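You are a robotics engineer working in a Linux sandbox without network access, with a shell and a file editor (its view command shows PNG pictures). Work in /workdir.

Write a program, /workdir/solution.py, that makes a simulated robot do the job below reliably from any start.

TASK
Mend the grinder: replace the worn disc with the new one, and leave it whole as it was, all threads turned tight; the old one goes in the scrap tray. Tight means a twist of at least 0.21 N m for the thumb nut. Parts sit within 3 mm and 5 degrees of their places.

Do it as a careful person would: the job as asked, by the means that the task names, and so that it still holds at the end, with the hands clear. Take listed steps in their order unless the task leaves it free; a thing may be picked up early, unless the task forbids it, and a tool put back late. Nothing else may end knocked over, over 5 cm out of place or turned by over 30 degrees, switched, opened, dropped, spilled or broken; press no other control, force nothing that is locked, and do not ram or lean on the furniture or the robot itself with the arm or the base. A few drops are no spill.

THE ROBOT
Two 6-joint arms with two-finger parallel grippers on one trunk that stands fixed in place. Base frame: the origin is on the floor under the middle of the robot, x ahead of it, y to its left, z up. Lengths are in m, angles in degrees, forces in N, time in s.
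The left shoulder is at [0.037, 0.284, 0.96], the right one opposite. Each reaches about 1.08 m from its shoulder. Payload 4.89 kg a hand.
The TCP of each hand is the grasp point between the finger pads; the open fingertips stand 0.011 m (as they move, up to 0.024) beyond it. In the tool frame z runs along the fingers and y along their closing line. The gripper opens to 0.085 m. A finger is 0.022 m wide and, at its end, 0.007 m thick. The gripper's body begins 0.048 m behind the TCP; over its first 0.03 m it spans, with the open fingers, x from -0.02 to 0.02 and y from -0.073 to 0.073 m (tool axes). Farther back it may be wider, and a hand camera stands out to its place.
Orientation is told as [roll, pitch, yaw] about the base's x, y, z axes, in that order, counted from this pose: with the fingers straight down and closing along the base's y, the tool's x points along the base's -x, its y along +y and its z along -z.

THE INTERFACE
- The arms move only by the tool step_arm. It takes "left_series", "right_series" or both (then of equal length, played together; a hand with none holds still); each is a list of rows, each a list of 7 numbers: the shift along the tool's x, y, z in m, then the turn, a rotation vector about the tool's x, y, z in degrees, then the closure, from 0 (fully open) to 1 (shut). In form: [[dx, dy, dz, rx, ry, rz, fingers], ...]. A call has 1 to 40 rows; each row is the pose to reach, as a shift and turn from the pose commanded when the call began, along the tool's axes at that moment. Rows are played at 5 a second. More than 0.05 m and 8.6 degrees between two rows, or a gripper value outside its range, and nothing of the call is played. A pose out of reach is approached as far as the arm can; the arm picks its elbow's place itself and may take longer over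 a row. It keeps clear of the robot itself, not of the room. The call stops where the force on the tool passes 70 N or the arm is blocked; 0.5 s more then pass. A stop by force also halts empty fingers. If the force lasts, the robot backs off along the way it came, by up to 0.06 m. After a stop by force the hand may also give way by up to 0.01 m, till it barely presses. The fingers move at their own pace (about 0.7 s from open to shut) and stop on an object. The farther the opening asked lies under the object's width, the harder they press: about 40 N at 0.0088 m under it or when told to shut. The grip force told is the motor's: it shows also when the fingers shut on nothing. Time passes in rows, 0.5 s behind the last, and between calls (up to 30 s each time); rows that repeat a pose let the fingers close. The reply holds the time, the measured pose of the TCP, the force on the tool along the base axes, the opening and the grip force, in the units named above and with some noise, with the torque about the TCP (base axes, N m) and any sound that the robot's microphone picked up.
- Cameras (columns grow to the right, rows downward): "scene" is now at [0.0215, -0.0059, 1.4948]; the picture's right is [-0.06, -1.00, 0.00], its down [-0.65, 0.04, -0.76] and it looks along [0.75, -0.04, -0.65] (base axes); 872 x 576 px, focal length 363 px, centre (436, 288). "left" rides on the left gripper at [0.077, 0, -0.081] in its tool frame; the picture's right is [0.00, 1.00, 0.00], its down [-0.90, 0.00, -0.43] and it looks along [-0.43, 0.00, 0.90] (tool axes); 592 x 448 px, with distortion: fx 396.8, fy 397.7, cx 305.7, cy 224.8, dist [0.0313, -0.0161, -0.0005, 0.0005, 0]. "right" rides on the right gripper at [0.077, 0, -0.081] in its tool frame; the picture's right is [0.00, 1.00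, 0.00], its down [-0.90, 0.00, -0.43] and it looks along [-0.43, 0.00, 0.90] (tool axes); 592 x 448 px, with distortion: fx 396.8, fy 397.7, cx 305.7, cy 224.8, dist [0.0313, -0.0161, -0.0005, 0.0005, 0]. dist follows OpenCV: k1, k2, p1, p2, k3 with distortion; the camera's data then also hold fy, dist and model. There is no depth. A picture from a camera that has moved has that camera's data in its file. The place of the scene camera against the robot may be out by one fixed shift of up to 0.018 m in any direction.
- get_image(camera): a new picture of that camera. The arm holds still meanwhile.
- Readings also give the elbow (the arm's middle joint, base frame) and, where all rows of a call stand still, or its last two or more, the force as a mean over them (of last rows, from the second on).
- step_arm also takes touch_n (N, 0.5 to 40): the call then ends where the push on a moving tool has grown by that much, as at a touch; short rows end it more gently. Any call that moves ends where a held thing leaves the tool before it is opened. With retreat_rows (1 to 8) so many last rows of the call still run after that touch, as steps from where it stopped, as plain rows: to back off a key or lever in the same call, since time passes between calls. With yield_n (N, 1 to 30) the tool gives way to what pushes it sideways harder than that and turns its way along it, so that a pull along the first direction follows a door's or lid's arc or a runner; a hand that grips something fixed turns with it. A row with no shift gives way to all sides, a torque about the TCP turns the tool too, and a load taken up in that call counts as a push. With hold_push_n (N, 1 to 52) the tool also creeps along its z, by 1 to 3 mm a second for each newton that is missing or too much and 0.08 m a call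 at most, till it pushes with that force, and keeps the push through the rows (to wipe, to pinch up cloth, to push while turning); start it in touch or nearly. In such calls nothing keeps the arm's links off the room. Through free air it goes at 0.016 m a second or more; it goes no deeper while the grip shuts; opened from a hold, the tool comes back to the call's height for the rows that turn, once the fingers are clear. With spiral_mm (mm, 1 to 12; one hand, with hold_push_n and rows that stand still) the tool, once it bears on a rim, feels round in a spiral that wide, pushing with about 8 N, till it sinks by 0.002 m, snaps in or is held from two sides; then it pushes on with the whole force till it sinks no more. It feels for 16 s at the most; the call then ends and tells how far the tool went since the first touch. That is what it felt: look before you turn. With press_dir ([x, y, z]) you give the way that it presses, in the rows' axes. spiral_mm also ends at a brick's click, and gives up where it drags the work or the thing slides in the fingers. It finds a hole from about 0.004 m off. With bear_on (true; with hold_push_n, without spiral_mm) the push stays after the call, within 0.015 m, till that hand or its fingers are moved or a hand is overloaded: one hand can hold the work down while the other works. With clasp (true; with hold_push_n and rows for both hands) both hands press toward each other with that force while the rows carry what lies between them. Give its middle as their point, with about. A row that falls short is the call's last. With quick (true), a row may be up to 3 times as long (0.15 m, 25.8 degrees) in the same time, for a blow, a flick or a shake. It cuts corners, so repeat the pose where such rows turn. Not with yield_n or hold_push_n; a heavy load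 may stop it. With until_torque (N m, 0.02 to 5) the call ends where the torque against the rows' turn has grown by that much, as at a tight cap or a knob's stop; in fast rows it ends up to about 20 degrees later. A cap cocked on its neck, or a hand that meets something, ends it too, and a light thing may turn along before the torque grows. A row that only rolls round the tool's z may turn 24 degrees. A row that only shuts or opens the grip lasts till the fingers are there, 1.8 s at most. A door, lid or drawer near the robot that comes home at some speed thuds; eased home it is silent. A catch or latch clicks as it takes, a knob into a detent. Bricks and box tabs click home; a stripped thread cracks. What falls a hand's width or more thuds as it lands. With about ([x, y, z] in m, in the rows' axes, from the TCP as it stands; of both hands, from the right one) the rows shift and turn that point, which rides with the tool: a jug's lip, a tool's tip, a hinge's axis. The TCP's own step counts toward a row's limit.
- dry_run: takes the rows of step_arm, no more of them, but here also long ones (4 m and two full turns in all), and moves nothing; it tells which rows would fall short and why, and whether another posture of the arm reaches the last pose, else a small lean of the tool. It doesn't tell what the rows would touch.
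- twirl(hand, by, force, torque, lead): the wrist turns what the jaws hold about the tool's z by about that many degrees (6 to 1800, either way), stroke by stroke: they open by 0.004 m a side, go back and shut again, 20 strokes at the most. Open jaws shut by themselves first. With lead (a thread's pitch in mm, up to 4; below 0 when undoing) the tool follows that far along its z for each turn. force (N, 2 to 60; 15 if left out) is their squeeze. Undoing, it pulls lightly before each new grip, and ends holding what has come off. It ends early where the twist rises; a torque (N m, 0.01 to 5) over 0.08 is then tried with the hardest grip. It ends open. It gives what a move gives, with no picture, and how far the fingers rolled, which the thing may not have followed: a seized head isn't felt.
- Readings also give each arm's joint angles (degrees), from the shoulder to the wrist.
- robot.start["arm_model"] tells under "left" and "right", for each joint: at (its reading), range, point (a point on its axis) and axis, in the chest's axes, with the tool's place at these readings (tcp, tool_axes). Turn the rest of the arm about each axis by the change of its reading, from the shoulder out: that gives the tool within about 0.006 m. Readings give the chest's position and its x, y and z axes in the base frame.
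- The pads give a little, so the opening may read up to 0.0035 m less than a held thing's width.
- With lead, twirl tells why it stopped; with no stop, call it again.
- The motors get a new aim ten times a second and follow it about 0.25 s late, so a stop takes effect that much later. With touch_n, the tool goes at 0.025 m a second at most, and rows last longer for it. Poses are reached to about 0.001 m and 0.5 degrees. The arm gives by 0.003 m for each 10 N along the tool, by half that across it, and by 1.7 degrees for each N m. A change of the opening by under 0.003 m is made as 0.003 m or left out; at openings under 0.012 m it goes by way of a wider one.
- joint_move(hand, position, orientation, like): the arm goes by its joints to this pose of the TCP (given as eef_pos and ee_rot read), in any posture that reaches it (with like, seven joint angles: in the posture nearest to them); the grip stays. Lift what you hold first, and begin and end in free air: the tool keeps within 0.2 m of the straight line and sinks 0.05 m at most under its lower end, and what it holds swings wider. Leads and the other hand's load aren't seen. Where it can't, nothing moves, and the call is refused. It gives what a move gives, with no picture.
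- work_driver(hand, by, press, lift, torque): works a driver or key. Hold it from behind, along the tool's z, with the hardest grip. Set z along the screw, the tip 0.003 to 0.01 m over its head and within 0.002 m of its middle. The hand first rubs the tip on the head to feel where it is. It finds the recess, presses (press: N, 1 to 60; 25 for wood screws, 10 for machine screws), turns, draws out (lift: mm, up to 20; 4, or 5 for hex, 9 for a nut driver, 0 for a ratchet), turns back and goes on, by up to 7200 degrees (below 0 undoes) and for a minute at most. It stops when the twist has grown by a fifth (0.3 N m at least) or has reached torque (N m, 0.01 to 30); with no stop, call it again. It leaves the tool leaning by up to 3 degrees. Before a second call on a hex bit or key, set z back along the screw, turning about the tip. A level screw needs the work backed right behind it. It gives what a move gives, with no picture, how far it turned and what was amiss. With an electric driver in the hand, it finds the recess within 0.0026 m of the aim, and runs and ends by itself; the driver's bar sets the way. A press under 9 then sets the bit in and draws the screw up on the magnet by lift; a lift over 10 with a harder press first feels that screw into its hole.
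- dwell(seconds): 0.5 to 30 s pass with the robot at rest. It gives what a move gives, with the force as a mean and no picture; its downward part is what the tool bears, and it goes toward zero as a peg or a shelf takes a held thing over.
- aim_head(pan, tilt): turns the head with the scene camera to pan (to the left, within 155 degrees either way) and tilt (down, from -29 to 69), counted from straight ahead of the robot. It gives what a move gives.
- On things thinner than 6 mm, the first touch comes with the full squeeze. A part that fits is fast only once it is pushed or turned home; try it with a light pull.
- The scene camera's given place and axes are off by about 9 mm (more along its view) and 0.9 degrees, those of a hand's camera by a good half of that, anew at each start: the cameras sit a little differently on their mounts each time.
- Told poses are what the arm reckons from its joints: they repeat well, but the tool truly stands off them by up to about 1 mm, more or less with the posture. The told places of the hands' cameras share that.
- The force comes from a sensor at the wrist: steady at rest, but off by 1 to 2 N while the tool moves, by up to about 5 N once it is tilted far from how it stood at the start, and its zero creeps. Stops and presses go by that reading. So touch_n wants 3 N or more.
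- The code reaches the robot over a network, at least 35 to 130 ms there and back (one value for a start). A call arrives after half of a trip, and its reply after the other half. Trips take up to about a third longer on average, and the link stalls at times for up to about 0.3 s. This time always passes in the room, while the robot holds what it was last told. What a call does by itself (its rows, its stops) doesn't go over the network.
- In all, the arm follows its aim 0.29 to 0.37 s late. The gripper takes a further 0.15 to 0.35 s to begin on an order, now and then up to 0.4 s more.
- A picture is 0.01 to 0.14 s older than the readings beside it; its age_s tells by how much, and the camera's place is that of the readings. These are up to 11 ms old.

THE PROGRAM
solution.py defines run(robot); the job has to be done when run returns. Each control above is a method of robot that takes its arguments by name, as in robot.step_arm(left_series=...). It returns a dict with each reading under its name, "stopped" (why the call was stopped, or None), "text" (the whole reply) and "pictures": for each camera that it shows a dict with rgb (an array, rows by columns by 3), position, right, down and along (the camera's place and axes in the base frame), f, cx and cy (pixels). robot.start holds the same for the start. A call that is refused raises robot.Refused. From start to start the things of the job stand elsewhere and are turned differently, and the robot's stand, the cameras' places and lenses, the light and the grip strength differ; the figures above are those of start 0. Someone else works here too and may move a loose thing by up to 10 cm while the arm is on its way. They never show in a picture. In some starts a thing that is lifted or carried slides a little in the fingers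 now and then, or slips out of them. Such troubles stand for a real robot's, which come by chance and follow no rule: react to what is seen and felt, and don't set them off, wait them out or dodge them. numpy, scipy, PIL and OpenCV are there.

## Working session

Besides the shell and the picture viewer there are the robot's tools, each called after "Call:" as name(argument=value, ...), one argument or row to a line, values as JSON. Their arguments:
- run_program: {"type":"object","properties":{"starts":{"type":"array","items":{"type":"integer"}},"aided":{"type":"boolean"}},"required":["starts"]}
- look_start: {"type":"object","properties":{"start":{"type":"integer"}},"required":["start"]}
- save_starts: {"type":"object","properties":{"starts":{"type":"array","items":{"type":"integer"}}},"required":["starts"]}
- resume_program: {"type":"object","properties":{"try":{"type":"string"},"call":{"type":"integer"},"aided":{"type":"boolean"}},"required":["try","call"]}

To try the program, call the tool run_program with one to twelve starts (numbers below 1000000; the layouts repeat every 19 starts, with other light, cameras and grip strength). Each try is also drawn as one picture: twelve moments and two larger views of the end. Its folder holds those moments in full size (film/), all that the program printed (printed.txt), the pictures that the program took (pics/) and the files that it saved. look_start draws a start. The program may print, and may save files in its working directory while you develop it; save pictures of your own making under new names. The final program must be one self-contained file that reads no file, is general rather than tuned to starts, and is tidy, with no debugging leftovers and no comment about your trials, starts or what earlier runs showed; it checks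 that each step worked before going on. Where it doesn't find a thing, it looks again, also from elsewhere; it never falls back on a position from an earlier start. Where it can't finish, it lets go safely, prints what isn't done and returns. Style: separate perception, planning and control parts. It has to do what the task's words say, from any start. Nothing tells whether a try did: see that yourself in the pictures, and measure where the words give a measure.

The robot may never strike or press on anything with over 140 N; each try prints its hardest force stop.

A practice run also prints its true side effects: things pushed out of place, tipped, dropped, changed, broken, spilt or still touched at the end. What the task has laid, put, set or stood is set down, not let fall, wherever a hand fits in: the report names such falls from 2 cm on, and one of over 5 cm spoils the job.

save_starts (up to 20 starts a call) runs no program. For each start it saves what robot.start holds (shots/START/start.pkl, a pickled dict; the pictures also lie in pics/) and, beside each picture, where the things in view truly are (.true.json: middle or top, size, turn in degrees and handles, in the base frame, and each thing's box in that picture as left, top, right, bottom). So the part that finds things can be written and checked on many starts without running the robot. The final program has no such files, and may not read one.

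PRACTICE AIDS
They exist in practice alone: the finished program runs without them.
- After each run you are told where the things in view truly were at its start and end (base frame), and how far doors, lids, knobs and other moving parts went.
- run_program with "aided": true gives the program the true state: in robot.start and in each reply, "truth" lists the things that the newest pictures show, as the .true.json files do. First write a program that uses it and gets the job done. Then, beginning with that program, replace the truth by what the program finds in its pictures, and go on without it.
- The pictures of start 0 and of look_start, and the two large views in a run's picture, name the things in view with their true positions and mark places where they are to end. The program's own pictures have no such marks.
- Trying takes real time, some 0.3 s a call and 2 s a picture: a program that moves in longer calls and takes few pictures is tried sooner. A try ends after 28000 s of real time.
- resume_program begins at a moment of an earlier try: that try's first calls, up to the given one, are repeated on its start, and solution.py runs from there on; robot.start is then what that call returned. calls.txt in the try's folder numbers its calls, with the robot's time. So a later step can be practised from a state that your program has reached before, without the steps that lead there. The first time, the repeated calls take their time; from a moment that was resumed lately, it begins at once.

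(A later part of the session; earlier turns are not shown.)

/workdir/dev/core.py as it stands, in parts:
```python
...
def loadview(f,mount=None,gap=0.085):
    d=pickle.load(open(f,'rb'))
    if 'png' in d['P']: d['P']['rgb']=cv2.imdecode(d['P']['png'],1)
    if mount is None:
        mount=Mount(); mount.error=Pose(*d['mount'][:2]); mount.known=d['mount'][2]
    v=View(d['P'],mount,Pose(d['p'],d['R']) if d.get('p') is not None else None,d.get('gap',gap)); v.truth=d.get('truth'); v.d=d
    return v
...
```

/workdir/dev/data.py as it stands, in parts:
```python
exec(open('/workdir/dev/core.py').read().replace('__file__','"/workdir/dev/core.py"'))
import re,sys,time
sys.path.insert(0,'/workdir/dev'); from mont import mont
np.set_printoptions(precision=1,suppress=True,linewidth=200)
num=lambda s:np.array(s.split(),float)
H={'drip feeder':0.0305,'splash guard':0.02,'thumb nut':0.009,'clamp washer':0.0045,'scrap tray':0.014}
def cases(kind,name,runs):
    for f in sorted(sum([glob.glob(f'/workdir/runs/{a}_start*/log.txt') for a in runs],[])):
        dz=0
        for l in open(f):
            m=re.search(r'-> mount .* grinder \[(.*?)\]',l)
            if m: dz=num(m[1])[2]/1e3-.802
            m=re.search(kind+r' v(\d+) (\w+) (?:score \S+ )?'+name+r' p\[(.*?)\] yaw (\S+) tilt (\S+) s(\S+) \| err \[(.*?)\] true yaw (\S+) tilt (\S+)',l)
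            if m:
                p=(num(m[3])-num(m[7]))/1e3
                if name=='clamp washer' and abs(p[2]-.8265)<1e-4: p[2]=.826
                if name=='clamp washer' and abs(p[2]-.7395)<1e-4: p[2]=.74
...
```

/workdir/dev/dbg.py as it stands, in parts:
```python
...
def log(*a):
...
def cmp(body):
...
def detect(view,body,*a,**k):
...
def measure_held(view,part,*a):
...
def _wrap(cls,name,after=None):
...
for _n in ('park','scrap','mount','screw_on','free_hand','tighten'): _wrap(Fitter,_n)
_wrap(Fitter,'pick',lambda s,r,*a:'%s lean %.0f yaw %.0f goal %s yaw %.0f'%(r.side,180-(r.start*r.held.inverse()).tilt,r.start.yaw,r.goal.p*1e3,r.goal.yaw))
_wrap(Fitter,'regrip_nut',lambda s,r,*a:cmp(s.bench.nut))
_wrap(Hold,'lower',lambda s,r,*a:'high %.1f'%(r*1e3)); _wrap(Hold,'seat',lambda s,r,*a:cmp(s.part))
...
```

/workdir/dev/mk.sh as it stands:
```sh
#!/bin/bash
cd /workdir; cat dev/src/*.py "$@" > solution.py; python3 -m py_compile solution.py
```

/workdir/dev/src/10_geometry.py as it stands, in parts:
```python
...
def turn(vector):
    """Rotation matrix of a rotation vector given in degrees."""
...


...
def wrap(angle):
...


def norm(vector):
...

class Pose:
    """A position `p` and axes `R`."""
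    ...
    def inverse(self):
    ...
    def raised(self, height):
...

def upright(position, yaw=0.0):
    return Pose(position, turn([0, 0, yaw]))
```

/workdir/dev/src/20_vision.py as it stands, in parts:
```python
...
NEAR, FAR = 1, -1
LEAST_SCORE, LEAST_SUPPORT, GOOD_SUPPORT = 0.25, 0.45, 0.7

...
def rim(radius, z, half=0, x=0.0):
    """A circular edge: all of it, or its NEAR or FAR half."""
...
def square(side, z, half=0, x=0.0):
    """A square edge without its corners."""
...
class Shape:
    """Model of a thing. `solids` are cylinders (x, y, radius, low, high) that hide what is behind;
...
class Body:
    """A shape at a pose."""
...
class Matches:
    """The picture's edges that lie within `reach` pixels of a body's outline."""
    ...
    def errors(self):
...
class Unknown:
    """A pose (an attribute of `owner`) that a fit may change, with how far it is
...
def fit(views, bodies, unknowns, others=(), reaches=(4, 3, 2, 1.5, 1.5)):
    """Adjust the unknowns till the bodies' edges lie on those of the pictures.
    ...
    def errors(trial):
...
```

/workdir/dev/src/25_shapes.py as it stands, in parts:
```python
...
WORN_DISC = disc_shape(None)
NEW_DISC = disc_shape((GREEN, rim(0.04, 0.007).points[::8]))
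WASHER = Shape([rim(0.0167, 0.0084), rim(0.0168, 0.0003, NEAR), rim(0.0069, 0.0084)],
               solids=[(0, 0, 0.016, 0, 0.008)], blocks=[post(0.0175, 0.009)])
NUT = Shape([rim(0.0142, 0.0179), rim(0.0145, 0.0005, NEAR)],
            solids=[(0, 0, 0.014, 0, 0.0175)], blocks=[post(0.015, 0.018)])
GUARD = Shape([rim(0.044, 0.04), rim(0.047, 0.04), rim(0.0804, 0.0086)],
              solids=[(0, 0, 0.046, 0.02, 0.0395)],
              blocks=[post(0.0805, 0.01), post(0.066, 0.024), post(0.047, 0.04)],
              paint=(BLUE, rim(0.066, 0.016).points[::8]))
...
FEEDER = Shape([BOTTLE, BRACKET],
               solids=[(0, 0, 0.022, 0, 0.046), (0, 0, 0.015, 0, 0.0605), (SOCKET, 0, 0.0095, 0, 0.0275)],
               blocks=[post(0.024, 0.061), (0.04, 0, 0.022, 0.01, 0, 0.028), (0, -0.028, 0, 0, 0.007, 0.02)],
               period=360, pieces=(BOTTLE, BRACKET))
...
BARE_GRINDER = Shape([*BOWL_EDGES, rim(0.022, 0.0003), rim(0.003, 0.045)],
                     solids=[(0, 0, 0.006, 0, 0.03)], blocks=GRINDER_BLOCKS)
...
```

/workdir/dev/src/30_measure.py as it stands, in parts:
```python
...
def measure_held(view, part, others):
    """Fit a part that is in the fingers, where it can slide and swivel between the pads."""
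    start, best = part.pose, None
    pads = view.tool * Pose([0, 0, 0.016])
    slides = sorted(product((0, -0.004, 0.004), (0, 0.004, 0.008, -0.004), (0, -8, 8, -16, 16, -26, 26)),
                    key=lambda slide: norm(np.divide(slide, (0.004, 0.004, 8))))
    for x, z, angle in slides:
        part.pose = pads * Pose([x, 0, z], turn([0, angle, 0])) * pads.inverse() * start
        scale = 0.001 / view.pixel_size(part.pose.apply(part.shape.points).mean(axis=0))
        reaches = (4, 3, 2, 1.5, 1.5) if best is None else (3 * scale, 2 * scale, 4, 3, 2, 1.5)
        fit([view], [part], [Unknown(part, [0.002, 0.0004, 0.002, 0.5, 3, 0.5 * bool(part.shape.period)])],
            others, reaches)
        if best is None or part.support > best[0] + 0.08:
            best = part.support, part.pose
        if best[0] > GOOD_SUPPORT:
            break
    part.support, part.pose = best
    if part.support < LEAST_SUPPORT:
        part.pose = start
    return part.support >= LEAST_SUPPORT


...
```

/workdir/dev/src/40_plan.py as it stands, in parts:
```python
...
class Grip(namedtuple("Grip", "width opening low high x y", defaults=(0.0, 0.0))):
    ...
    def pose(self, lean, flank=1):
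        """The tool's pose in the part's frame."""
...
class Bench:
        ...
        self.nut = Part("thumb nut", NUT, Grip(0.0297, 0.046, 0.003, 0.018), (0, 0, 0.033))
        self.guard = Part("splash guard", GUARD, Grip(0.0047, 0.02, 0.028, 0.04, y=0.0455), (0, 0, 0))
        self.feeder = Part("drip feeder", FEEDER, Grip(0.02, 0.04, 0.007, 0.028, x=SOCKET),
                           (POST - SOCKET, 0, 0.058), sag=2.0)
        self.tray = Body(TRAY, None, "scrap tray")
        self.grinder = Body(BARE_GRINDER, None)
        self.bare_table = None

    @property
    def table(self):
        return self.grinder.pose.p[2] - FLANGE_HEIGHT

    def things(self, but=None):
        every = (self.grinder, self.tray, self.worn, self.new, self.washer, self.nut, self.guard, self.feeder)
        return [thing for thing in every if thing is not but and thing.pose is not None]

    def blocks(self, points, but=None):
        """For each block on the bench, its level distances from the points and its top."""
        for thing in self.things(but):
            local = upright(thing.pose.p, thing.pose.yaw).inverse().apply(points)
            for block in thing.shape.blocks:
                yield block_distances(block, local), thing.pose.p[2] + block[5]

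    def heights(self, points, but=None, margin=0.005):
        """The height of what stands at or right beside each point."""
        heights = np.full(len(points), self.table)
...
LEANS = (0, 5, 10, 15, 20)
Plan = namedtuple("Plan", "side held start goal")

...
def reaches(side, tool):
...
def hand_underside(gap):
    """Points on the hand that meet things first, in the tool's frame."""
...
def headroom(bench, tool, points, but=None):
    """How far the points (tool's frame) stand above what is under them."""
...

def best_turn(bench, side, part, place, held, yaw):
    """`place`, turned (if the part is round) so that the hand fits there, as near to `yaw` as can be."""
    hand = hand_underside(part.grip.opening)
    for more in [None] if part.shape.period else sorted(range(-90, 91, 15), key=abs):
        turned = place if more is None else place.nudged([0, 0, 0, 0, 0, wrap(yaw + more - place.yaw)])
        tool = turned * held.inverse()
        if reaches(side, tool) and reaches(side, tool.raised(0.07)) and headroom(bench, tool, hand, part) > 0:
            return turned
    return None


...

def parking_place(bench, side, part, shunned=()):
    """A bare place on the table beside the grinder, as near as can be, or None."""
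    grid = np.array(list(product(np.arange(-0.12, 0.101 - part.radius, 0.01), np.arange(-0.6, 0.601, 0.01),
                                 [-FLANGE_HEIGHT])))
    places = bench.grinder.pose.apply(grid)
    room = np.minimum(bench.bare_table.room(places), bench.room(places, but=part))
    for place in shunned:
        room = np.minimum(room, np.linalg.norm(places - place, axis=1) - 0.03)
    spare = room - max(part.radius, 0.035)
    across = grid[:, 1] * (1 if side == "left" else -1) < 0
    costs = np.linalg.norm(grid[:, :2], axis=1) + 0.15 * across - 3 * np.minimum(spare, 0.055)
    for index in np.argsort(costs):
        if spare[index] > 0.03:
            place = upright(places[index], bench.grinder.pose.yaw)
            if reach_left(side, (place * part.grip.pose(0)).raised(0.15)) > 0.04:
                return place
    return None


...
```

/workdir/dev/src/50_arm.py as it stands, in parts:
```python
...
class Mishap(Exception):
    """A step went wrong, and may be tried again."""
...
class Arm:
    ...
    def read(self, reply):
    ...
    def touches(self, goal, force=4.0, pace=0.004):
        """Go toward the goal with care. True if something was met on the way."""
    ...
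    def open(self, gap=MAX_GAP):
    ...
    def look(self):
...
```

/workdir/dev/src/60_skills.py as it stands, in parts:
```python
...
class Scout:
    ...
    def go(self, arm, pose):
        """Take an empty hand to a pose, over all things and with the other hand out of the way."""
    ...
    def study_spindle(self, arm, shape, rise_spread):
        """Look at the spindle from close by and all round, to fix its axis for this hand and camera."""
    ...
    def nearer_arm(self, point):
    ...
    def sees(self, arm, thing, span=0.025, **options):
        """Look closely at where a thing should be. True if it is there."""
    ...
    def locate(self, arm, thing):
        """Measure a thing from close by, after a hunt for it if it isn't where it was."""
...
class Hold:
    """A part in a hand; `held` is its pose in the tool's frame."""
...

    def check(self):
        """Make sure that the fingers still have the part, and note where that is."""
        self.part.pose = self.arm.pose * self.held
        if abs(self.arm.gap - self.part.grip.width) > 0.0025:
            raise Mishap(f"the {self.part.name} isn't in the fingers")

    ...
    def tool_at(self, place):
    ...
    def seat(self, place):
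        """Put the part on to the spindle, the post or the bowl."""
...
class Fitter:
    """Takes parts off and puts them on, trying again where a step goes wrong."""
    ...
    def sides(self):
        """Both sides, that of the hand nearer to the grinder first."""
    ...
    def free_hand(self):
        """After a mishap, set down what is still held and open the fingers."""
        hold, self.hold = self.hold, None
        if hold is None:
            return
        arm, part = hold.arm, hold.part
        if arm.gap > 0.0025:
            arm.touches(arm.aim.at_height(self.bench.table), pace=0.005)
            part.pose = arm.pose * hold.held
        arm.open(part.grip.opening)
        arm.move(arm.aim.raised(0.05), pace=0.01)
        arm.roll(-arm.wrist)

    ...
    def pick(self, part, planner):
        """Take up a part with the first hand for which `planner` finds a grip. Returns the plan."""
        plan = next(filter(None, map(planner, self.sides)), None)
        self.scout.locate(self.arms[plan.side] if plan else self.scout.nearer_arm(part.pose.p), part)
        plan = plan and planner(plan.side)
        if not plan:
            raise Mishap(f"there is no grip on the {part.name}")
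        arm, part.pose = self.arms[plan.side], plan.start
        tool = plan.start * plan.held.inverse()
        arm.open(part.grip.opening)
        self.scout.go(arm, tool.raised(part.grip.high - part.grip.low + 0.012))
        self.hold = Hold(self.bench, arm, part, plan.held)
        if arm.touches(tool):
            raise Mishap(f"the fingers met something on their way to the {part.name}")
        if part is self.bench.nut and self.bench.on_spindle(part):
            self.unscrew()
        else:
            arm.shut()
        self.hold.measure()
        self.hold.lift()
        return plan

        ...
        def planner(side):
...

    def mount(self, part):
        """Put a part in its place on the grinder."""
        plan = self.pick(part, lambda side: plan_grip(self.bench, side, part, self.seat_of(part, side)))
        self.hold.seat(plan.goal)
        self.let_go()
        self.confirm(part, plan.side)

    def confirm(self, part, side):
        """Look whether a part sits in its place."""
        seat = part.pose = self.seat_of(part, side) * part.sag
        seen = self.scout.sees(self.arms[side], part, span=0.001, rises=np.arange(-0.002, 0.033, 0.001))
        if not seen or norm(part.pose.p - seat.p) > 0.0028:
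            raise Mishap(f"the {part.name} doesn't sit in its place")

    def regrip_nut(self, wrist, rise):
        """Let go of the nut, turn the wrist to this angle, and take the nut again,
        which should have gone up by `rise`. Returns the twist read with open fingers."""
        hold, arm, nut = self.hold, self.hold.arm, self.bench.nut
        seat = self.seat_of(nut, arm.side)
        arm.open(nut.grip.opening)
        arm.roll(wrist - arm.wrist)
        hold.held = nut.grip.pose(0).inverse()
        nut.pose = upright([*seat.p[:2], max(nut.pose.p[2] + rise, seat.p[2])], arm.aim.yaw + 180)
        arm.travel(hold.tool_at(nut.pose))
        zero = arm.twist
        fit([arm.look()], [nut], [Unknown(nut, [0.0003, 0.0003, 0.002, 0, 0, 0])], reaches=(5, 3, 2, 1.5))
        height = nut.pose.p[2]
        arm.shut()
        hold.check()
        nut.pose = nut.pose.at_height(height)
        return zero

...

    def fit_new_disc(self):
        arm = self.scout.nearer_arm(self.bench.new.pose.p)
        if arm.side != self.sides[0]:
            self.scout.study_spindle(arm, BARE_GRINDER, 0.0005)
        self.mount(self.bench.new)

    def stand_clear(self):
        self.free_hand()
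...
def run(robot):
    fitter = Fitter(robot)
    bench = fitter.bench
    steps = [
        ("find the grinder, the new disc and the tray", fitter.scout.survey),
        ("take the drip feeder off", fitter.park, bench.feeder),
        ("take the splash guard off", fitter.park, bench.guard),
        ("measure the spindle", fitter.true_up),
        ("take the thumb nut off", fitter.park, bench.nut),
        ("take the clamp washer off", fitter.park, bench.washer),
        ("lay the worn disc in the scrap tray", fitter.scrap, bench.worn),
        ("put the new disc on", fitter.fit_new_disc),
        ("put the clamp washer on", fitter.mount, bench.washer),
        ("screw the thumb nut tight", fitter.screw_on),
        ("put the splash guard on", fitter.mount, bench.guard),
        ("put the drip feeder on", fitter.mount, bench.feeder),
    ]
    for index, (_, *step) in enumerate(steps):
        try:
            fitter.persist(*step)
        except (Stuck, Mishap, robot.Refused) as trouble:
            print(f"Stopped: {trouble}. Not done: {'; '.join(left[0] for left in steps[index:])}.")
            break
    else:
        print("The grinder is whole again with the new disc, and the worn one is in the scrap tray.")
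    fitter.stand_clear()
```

```bash
cd /workdir; cat > /tmp/t6.py <<'E'
exec(open('/workdir/dev/data.py').read())
def bundle(name,edges,solids,make=rim,runs=('018','019','020'),kinds=('held','detect'),fixed=(),maxn=70,ok=lambda p:True,spread=.0005):
    V=[]
    for k in kinds:
        for f,p,y,t in cases(k,name,runs):
            if t>1 or not ok(p): continue
            V.append((k,f,p,y))
    V=V[::max(1,len(V)//maxn)]; V=[(k,loadview(f),p,y) for k,f,p,y in V]
    P=np.array([e[:2] for e in edges],float)
    def shape(P): return Shape([make(r,z,e[2]) for (r,z),e in zip(P,edges)],solids)
    for it in range(5):
        A=np.zeros((len(P),2,2)); B=np.zeros((len(P),2)); sup=np.zeros((len(P),2)); err=[]
        for k,v,p,y in V:
            b=Body(shape(P),upright(p,y))
            fit([v],[b],[Unknown(b,[.001,.001,.0001,0.3,0.3,3 if make is square else 0])],(),(3,2,1.5,1.5)); err.append(np.r_[(b.pose.p-p)*1e3,b.support])
            for i,e in enumerate(edges):
                bb=Body(Shape([make(*P[i],e[2])],solids),b.pose); m=Matches(v,bb,[],1.5)
                if not len(m.local): continue
                e0=m.errors(); L=m.local.copy(); J=[]
                m.local=L*[1+1e-5/P[i,0],1+1e-5/P[i,0],1]; J.append((m.errors()-e0)/1e-5)
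                m.local=L+[0,0,1e-5]; J.append((m.errors()-e0)/1e-5); J=np.array(J).T
                w=m.weights/(1+(e0/.6)**2)**2
                A[i]+=(J.T*w)@J; B[i]+=(J.T*w)@e0; sup[i]+=[((m.weights>.2)&(abs(e0)<1)).sum(),len(e0)]
        for i in range(len(P)):
            R=np.diag([1/spread**2*30,1e14 if i in fixed else 1/spread**2*30]); P[i]-=np.linalg.solve(A[i]+R,B[i])
    err=np.array(err)
    print(name,len(V),'err',err.mean(0)[:3],err.std(0)[:3],'supp %.2f min %.2f'%(err[:,3].mean(),err[:,3].min()))
    for (r,z),e,s in zip(P,edges,sup): print('   %.2f %.2f'%(r*1e3,z*1e3),e[2],'supp %.2f n %d'%(s[0]/max(s[1],1),s[1]/len(V)))
if sys.argv[1]=='a':
    bundle('clamp washer',[(.0166,.009,0),(.0175,.008,NEAR),(.0175,.001,NEAR),(.0075,.009,0),(.0065,.008,FAR)],[(0,0,.016,0,.008)],fixed=(0,3))
    bundle('thumb nut',[(.0139,.018,0),(.0147,.017,NEAR),(.0147,.0005,NEAR)],[(0,0,.0135,0,.017)],fixed=(0,))
    bundle('scrap tray',[(.15,.028,0),(.144,.028,0),(.15,0,NEAR),(.144,.004,FAR)],[],make=square,fixed=(0,1),spread=.002)
else:
    so=[(0, 0, 0.049, 0, 0.0065), (0, 0, 0.0185, 0, 0.0235)]
    for n in ('new disc','worn disc'):
        bundle(n,[(.0497,.007,0),(.05,.0005,NEAR),(.0185,.024,0),(.0195,.023,NEAR),(.0192,.007,NEAR),(.0072,.024,0),(.0063,.023,FAR)],so,fixed=(0,2,5))
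    bundle('splash guard',[(.044,.04,0),(.047,.04,0),(.0804,.0086,0)],[(0, 0, 0.046, 0.02, 0.0395)],fixed=(0,1))
E
python3 /tmp/t6.py a & python3 /tmp/t6.py b > /tmp/o2; wait; cat /tmp/o2
```

```text
clamp washer 124 err [ 0.1 -0.1 -0. ] [0.5 0.4 0. ] supp 0.70 min 0.00
   16.54 9.00 0 supp 0.85 n 40
   17.25 8.39 1 supp 0.70 n 17
   17.25 0.70 1 supp 0.75 n 17
   7.42 9.00 0 supp 0.84 n 28
   6.44 7.84 -1 supp 0.59 n 14
thumb nut 48 err [ 0.3 -0.2  0. ] [0.5 0.4 0. ] supp 0.86 min 0.31
   13.98 18.00 0 supp 0.89 n 34
   14.85 16.85 1 supp 0.74 n 17
   14.68 0.71 1 supp 0.92 n 17
scrap tray 28 err [-0.1  0.1  0. ] [0.6 0.5 0. ] supp 0.67 min 0.57
   150.13 28.00 0 supp 0.80 n 71
   144.73 28.00 0 supp 0.85 n 72
   149.87 -0.06 1 supp 0.55 n 17
   143.54 3.80 -1 supp 0.33 n 56
new disc 41 err [ 0.  -0.3  0. ] [0.6 0.3 0. ] supp 0.74 min 0.26
   49.91 7.00 0 supp 0.80 n 104
   49.98 0.39 1 supp 0.78 n 29
   18.87 24.00 0 supp 0.83 n 51
   19.06 23.35 1 supp 0.74 n 21
   19.05 7.12 1 supp 0.90 n 21
   7.07 24.00 0 supp 0.30 n 32
   6.22 23.01 -1 supp 0.79 n 15
worn disc 44 err [ 0.4 -0.2  0. ] [0.4 0.4 0. ] supp 0.73 min 0.27
   49.93 7.00 0 supp 0.80 n 105
   50.12 0.61 1 supp 0.95 n 29
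   18.83 24.00 0 supp 0.73 n 51
   19.10 23.30 1 supp 0.65 n 22
   19.03 7.20 1 supp 0.91 n 22
   7.44 24.00 0 supp 0.39 n 32
   6.30 22.93 -1 supp 0.61 n 15
splash guard 78 err [ 0.2 -0.2  0. ] [0.5 0.6 0. ] supp 0.73 min 0.28
   44.01 40.00 0 supp 0.72 n 95
   47.16 40.00 0 supp 0.67 n 94
   80.44 8.65 0 supp 0.69 n 91
```

```bash
cd /workdir; python3 - <<'E'
import sys; sys.path.insert(0,'dev'); from ed import sub
sub('25','''WASHER = Shape([rim(0.0167, 0.0084), rim(0.0168, 0.0003, NEAR), rim(0.0069, 0.0084)],''','''WASHER = Shape([rim(0.01655, 0.009), rim(0.0173, 0.0083, NEAR), rim(0.0173, 0.0007, NEAR),
                rim(0.00745, 0.009), rim(0.00645, 0.0079, FAR)],''')
sub('25','''NUT = Shape([rim(0.0142, 0.0179), rim(0.0145, 0.0005, NEAR)],
            solids=[(0, 0, 0.014, 0, 0.0175)]''','''NUT = Shape([rim(0.01395, 0.018), rim(0.0147, 0.0007, NEAR)],
            solids=[(0, 0, 0.0135, 0, 0.0175)]''')
sub('25','rim(0.0142, 0.0509)], solids=[(0, 0, 0.014, 0, 0.0505)]','rim(0.01395, 0.051)], solids=[(0, 0, 0.0135, 0, 0.0505)]')
sub('25','TRAY = Shape([square(0.15, 0.028), square(0.15, 0.0, NEAR)],','TRAY = Shape([square(0.15, 0.028), square(0.1447, 0.028), square(0.15, 0.0, NEAR)],')
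E
cat > /tmp/t7.py <<'E'
exec(open('/workdir/dev/data.py').read())
for name,S in [(n,{'clamp washer':WASHER,'thumb nut':NUT,'new disc':NEW_DISC,'worn disc':WORN_DISC,'drip feeder':FEEDER,'splash guard':GUARD}[n]) for n in sys.argv[1:]]:
    V=[(loadview(f),p,y,t) for f,p,y,t in cases('held',name,['018','019','020']) if t<2][:24]
    for x,z,a in ((0,0,0),(0,-.003,0),(.002,0,3),(-.003,-.002,-5),(0,-.006,0),(0.001,-.002,12)):
        E=[];t0=time.time()
        for v,p,y,t in V:
            pads=v.tool*Pose([0,0,.016]); true=upright(p,y)
            b=Body(S,pads*Pose([x,0,z],turn([0,a,0]))*pads.inverse()*true)
            ok=measure_held(v,b,())
            d=turn([0,0,-v.tool.yaw-180])@(b.pose.p-p); E.append(np.r_[d*1e3,b.pose.tilt,b.support,ok])
        E=np.array(E); print(name,(x,z,a),'mean',E.mean(0)[:4],'sd',E.std(0)[:4],'bad',int((np.abs(E[:,:3]).max(1)>1.8).sum()),'/',len(E),'supp %.2f %.2f'%(E[:,4].mean(),E[:,4].min()),'%.1fs'%((time.time()-t0)/len(V)))
E
python3 /tmp/t7.py 'clamp washer' 'drip feeder' 'worn disc' & python3 /tmp/t7.py 'thumb nut' 'splash guard' 'new disc' > /tmp/o2; wait; cat /tmp/o2
```

```text
clamp washer (0, 0, 0) mean [ 0.3 -0.3 -0.1  0.4] sd [0.4 0.4 0.3 0.4] bad 0 / 24 supp 0.90 0.80 0.0s
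clamp washer (0, -0.003, 0) mean [-0.1 -0.3  0.4  1.1] sd [0.8 0.4 0.7 0.9] bad 1 / 24 supp 0.89 0.74 0.0s
clamp washer (0.002, 0, 3) mean [ 0.2 -0.3  0.1  0.7] sd [0.5 0.4 0.8 0.8] bad 1 / 24 supp 0.89 0.76 0.0s
clamp washer (-0.003, -0.002, -5) mean [ 0.7 -0.3 -0.6  0.8] sd [0.4 0.4 0.7 0.5] bad 1 / 24 supp 0.89 0.78 0.0s
clamp washer (0, -0.006, 0) mean [ 0.1 -0.3  0.1  0.5] sd [0.4 0.4 0.3 0.6] bad 0 / 24 supp 0.90 0.81 0.0s
clamp washer (0.001, -0.002, 12) mean [-0.2 -0.3  0.5  1. ] sd [0.5 0.4 0.4 0.5] bad 0 / 24 supp 0.89 0.75 0.0s
drip feeder (0, 0, 0) mean [-0.2 -0.3  0.5  0.2] sd [0.4 0.4 0.4 0.1] bad 0 / 11 supp 0.76 0.53 0.1s
drip feeder (0, -0.003, 0) mean [-0.2 -0.3  0.5  0.2] sd [0.4 0.4 0.4 0.1] bad 0 / 11 supp 0.77 0.60 0.1s
drip feeder (0.002, 0, 3) mean [-0.2 -0.3  0.5  0.2] sd [0.4 0.4 0.4 0.1] bad 0 / 11 supp 0.77 0.54 0.1s
drip feeder (-0.003, -0.002, -5) mean [-0.2 -0.3  0.5  0.2] sd [0.4 0.4 0.4 0.2] bad 0 / 11 supp 0.76 0.57 0.2s
drip feeder (0, -0.006, 0) mean [-0.2 -0.3  0.6  0.2] sd [0.4 0.4 0.4 0.1] bad 0 / 11 supp 0.76 0.55 0.1s
drip feeder (0.001, -0.002, 12) mean [-0.2 -0.3  0.6  0.2] sd [0.4 0.4 0.4 0.1] bad 0 / 11 supp 0.76 0.55 0.2s
worn disc (0, 0, 0) mean [-0.1 -0.1  0.4  0.2] sd [0.5 0.5 0.3 0.1] bad 0 / 16 supp 0.85 0.77 0.0s
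worn disc (0, -0.003, 0) mean [-0.1 -0.1  0.4  0.3] sd [0.5 0.5 0.3 0.1] bad 0 / 16 supp 0.84 0.77 0.0s
worn disc (0.002, 0, 3) mean [-0.1 -0.1  0.4  0.2] sd [0.5 0.5 0.3 0.1] bad 0 / 16 supp 0.85 0.78 0.0s
worn disc (-0.003, -0.002, -5) mean [-0.1 -0.1  0.4  0.3] sd [0.5 0.5 0.3 0.3] bad 0 / 16 supp 0.85 0.77 0.1s
worn disc (0, -0.006, 0) mean [-0.1 -0.   0.5  0.4] sd [0.5 0.5 0.4 0.4] bad 0 / 16 supp 0.83 0.75 0.0s
worn disc (0.001, -0.002, 12) mean [-0.1 -0.1  0.4  0.2] sd [0.5 0.5 0.3 0.1] bad 0 / 16 supp 0.86 0.78 0.0s
thumb nut (0, 0, 0) mean [ 0.3 -0.2  0.3  0.6] sd [0.5 0.3 0.4 0.4] bad 0 / 24 supp 0.94 0.70 0.0s
thumb nut (0, -0.003, 0) mean [-0.2 -0.2  1.1  0.8] sd [0.6 0.3 0.9 0.5] bad 5 / 24 supp 0.91 0.75 0.0s
thumb nut (0.002, 0, 3) mean [ 0.7 -0.2  0.3  3.3] sd [0.7 0.2 0.4 2.4] bad 0 / 24 supp 0.84 0.71 0.0s
thumb nut (-0.003, -0.002, -5) mean [ 0.4 -0.2  0.2  0.8] sd [0.5 0.3 0.5 1.1] bad 0 / 24 supp 0.94 0.75 0.0s
thumb nut (0, -0.006, 0) mean [-0.1 -0.2  1.1  0.8] sd [0.5 0.3 1.3 0.7] bad 4 / 24 supp 0.91 0.70 0.0s
thumb nut (0.001, -0.002, 12) mean [-0.2 -0.2  0.9  0.5] sd [0.5 0.3 0.5 0.3] bad 1 / 24 supp 0.89 0.73 0.0s
splash guard (0, 0, 0) mean [ 0.1 -0.2  0.8  0.3] sd [0.3 0.5 0.4 0.1] bad 0 / 24 supp 0.95 0.82 0.0s
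splash guard (0, -0.003, 0) mean [ 0.1 -0.2  1.1  0.4] sd [0.3 0.5 0.5 0.2] bad 3 / 24 supp 0.94 0.81 0.0s
splash guard (0.002, 0, 3) mean [ 0.  -0.2  1.   0.3] sd [0.3 0.5 0.4 0.1] bad 2 / 24 supp 0.94 0.77 0.0s
splash guard (-0.003, -0.002, -5) mean [ 0.1 -0.2  1.   0.3] sd [0.3 0.5 0.4 0.2] bad 1 / 24 supp 0.95 0.82 0.1s
splash guard (0, -0.006, 0) mean [ 0.2 -0.2  1.8  0.7] sd [0.4 0.5 1.1 0.5] bad 8 / 24 supp 0.89 0.71 0.0s
splash guard (0.001, -0.002, 12) mean [ 0.  -0.2  0.9  0.3] sd [0.3 0.5 0.4 0.1] bad 0 / 24 supp 0.95 0.82 0.0s
new disc (0, 0, 0) mean [-0.2 -0.3  0.5  0.2] sd [0.5 0.3 0.4 0.1] bad 0 / 15 supp 0.93 0.89 0.0s
new disc (0, -0.003, 0) mean [-0.2 -0.3  0.5  0.2] sd [0.5 0.3 0.4 0.1] bad 0 / 15 supp 0.93 0.90 0.0s
new disc (0.002, 0, 3) mean [-0.2 -0.3  0.5  0.2] sd [0.5 0.3 0.4 0.1] bad 0 / 15 supp 0.93 0.88 0.0s
new disc (-0.003, -0.002, -5) mean [-0.2 -0.3  0.5  0.2] sd [0.5 0.3 0.4 0.1] bad 0 / 15 supp 0.93 0.88 0.0s
new disc (0, -0.006, 0) mean [-0.2 -0.3  0.6  0.2] sd [0.5 0.3 0.4 0.1] bad 0 / 15 supp 0.93 0.90 0.0s
new disc (0.001, -0.002, 12) mean [-0.3 -0.3  0.5  0.2] sd [0.5 0.3 0.4 0.1] bad 0 / 15 supp 0.93 0.89 0.0s
```

```bash
cd /workdir; python3 - <<'E'
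import sys; sys.path.insert(0,'dev'); from ed import sub
sub('30','''    slides = sorted(product((0, -0.004, 0.004), (0, 0.004, 0.008, -0.004), (0, -8, 8, -16, 16, -26, 26)),
                    key=lambda slide: norm(np.divide(slide, (0.004, 0.004, 8))))
''','''    slides = sorted(product((0, -0.003, 0.003), (0, 0.003, 0.006, 0.01, -0.003), (0, -7, 7, -15, 15, -26, 26)),
                    key=lambda slide: norm(np.divide(slide, (0.003, 0.003, 7))))
''')
sub('30','best[0] + 0.08','best[0] + 0.03')
sub('20','0.25, 0.45, 0.7','0.25, 0.45, 0.9')
# planning with the part's own frame kept
s=open('dev/src/40_plan.py').read()
a=s.index('def best_turn'); b=s.index('def parking_place')
s=s[:a]+'''def fits(bench, side, part, tool):
    """Whether the open hand has reach and room at this pose round the part."""
    return (reaches(side, tool) and reaches(side, tool.raised(0.07))
            and headroom(bench, tool, hand_underside(part.grip.opening), part) > 0)


def plan_grip(bench, side, part, goal, leans=LEANS, goal_yaw=None):
    """The best grip with which this hand can take the part to the goal, or None.
    A round part may be gripped from any side and set down turned, or at the tool's `goal_yaw`."""
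    outward = 1 if side == "left" else -1
    turns = [0] if part.shape.period else range(-90, 91, 15)
    plans = []
    for lean, flank in product(leans, (outward, -outward) if part.grip.y else (outward,)):
        if plans and min(plan.cost for plan in plans) <= lean:
            break
        grip, ends = part.grip.pose(lean, flank), []
        for place in (part.pose, goal):
            spins = [spin if part.shape.period else spin - place.yaw for spin in turns]
            ends.append([(spin, wrap(place.yaw + spin)) for spin in spins
                         if fits(bench, side, part, place * spun(spin) * grip)])
        for (spin, first), (end_spin, last) in product(*ends):
            twist = abs(wrap(end_spin - spin)) if goal_yaw is None else 2 * abs(last - goal_yaw)
            cost = lean + 0.1 * (abs(first) + abs(last)) + 0.3 * twist + 3 * (flank != outward)
            plans.append(Plan(cost, side, (spun(spin) * grip).inverse(), goal * spun(end_spin - spin)))
    return min(plans, key=lambda plan: plan.cost, default=None)


'''+s[b:]
s=s.replace('"side held start goal"','"cost side held goal"')
open('dev/src/40_plan.py','w').write(s)
sub('10','''def upright(position, yaw=0.0):
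    return Pose(position, turn([0, 0, yaw]))
''','''def upright(position, yaw=0.0):
    return Pose(position, turn([0, 0, yaw]))


def spun(angle):
    return upright((0, 0, 0), angle)
''')
sub('60','''    def check(self):
        """Make sure that the fingers still have the part, and note where that is."""
        self.part.pose = self.arm.pose * self.held
        if abs(self.arm.gap - self.part.grip.width) > 0.0025:
''','''    @property
    def firm(self):
        width = self.part.grip.width
        return self.arm.closure == 1 and max(width - 0.0045, 0.0015) < self.arm.gap < width + 0.0025

    def check(self):
        """Make sure that the fingers still have the part, and note where that is."""
        self.part.pose = self.arm.pose * self.held
        if not self.firm:
''')
sub('60','''        if arm.gap > 0.0025:
''','''        if hold.firm:
''')
sub('60','''        plan = next(filter(None, map(planner, self.sides)), None)
        self.scout.locate(self.arms[plan.side] if plan else self.scout.nearer_arm(part.pose.p), part)
        plan = plan and planner(plan.side)
        if not plan:
            raise Mishap(f"there is no grip on the {part.name}")
        arm, part.pose = self.arms[plan.side], plan.start
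        tool = plan.start * plan.held.inverse()
        arm.open(part.grip.opening)
        self.scout.go(arm, tool.raised(part.grip.high - part.grip.low + 0.012))
        self.hold = Hold(self.bench, arm, part, plan.held)
        if arm.touches(tool):
''','''        plan = min(filter(None, map(planner, self.sides)), default=None,
                   key=lambda plan: plan.cost + 4 * (plan.side != self.sides[0]))
        self.scout.locate(self.arms[plan.side] if plan else self.scout.nearer_arm(part.pose.p), part)
        plan = plan and planner(plan.side)
        if not plan:
            raise Mishap(f"there is no grip on the {part.name}")
        arm, hold = self.arms[plan.side], Hold(self.bench, self.arms[plan.side], part, plan.held)
        arm.open(part.grip.opening)
        self.scout.go(arm, hold.tool_at(part.pose).raised(part.grip.high - part.grip.low + 0.012))
        if not detect(arm.look(), part, 0.003, self.bench.things(but=part), rise_spread=0.0002):
            raise Mishap(f"the {part.name} has been moved")
        self.hold = hold
        if arm.touches(hold.tool_at(part.pose)):
''')
sub('60','''        seen = self.scout.sees(self.arms[side], part, span=0.001, rises=np.arange(-0.002, 0.033, 0.001))
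        if not seen or norm(part.pose.p - seat.p) > 0.0028:
            raise Mishap(f"the {part.name} doesn't sit in its place")
''','''        seen = self.scout.sees(self.arms[side], part, span=0.001, rise_spread=0.0003)
        if not seen or norm(part.pose.p - seat.p) > 0.0028:
            raise Mishap(f"the {part.name} doesn't sit in its place")
''')
sub('60','''    def fit_new_disc(self):
        arm = self.scout.nearer_arm(self.bench.new.pose.p)
        if arm.side != self.sides[0]:
            self.scout.study_spindle(arm, BARE_GRINDER, 0.0005)
        self.mount(self.bench.new)

''','')
sub('60','fitter.fit_new_disc)','fitter.mount, bench.new)')
sub('60','''        hold.held = nut.grip.pose(0).inverse()
        nut.pose = upright([*seat.p[:2], max(nut.pose.p[2] + rise, seat.p[2])], arm.aim.yaw + 180)
''','''        hold.held = nut.grip.pose(0).inverse()
        nut.pose = upright([*seat.p[:2], max(nut.pose.p[2] + rise, seat.p[2])], arm.aim.yaw + 180)
''')
sub('60','''    def mount(self, part):''','''    def mount(self, part):''')
sub('dbg.py',"""180-(r.start*r.held.inverse()).tilt,r.start.yaw,""","""180-r.held.tilt,(a[0].pose*r.held.inverse()).yaw+180,""")
sub('dbg.py','''_wrap(Fitter,'regrip_nut',lambda s,r,*a:cmp(s.bench.nut))''','''_rg=Fitter.regrip_nut
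def _regrip(s,*a):
    r=_rg(s,*a); log('  regrip',cmp(s.bench.nut),'zero',r); return r
Fitter.regrip_nut=_regrip''')
E
dev/mk.sh dev/dbg.py
```

```text
(no output)
```

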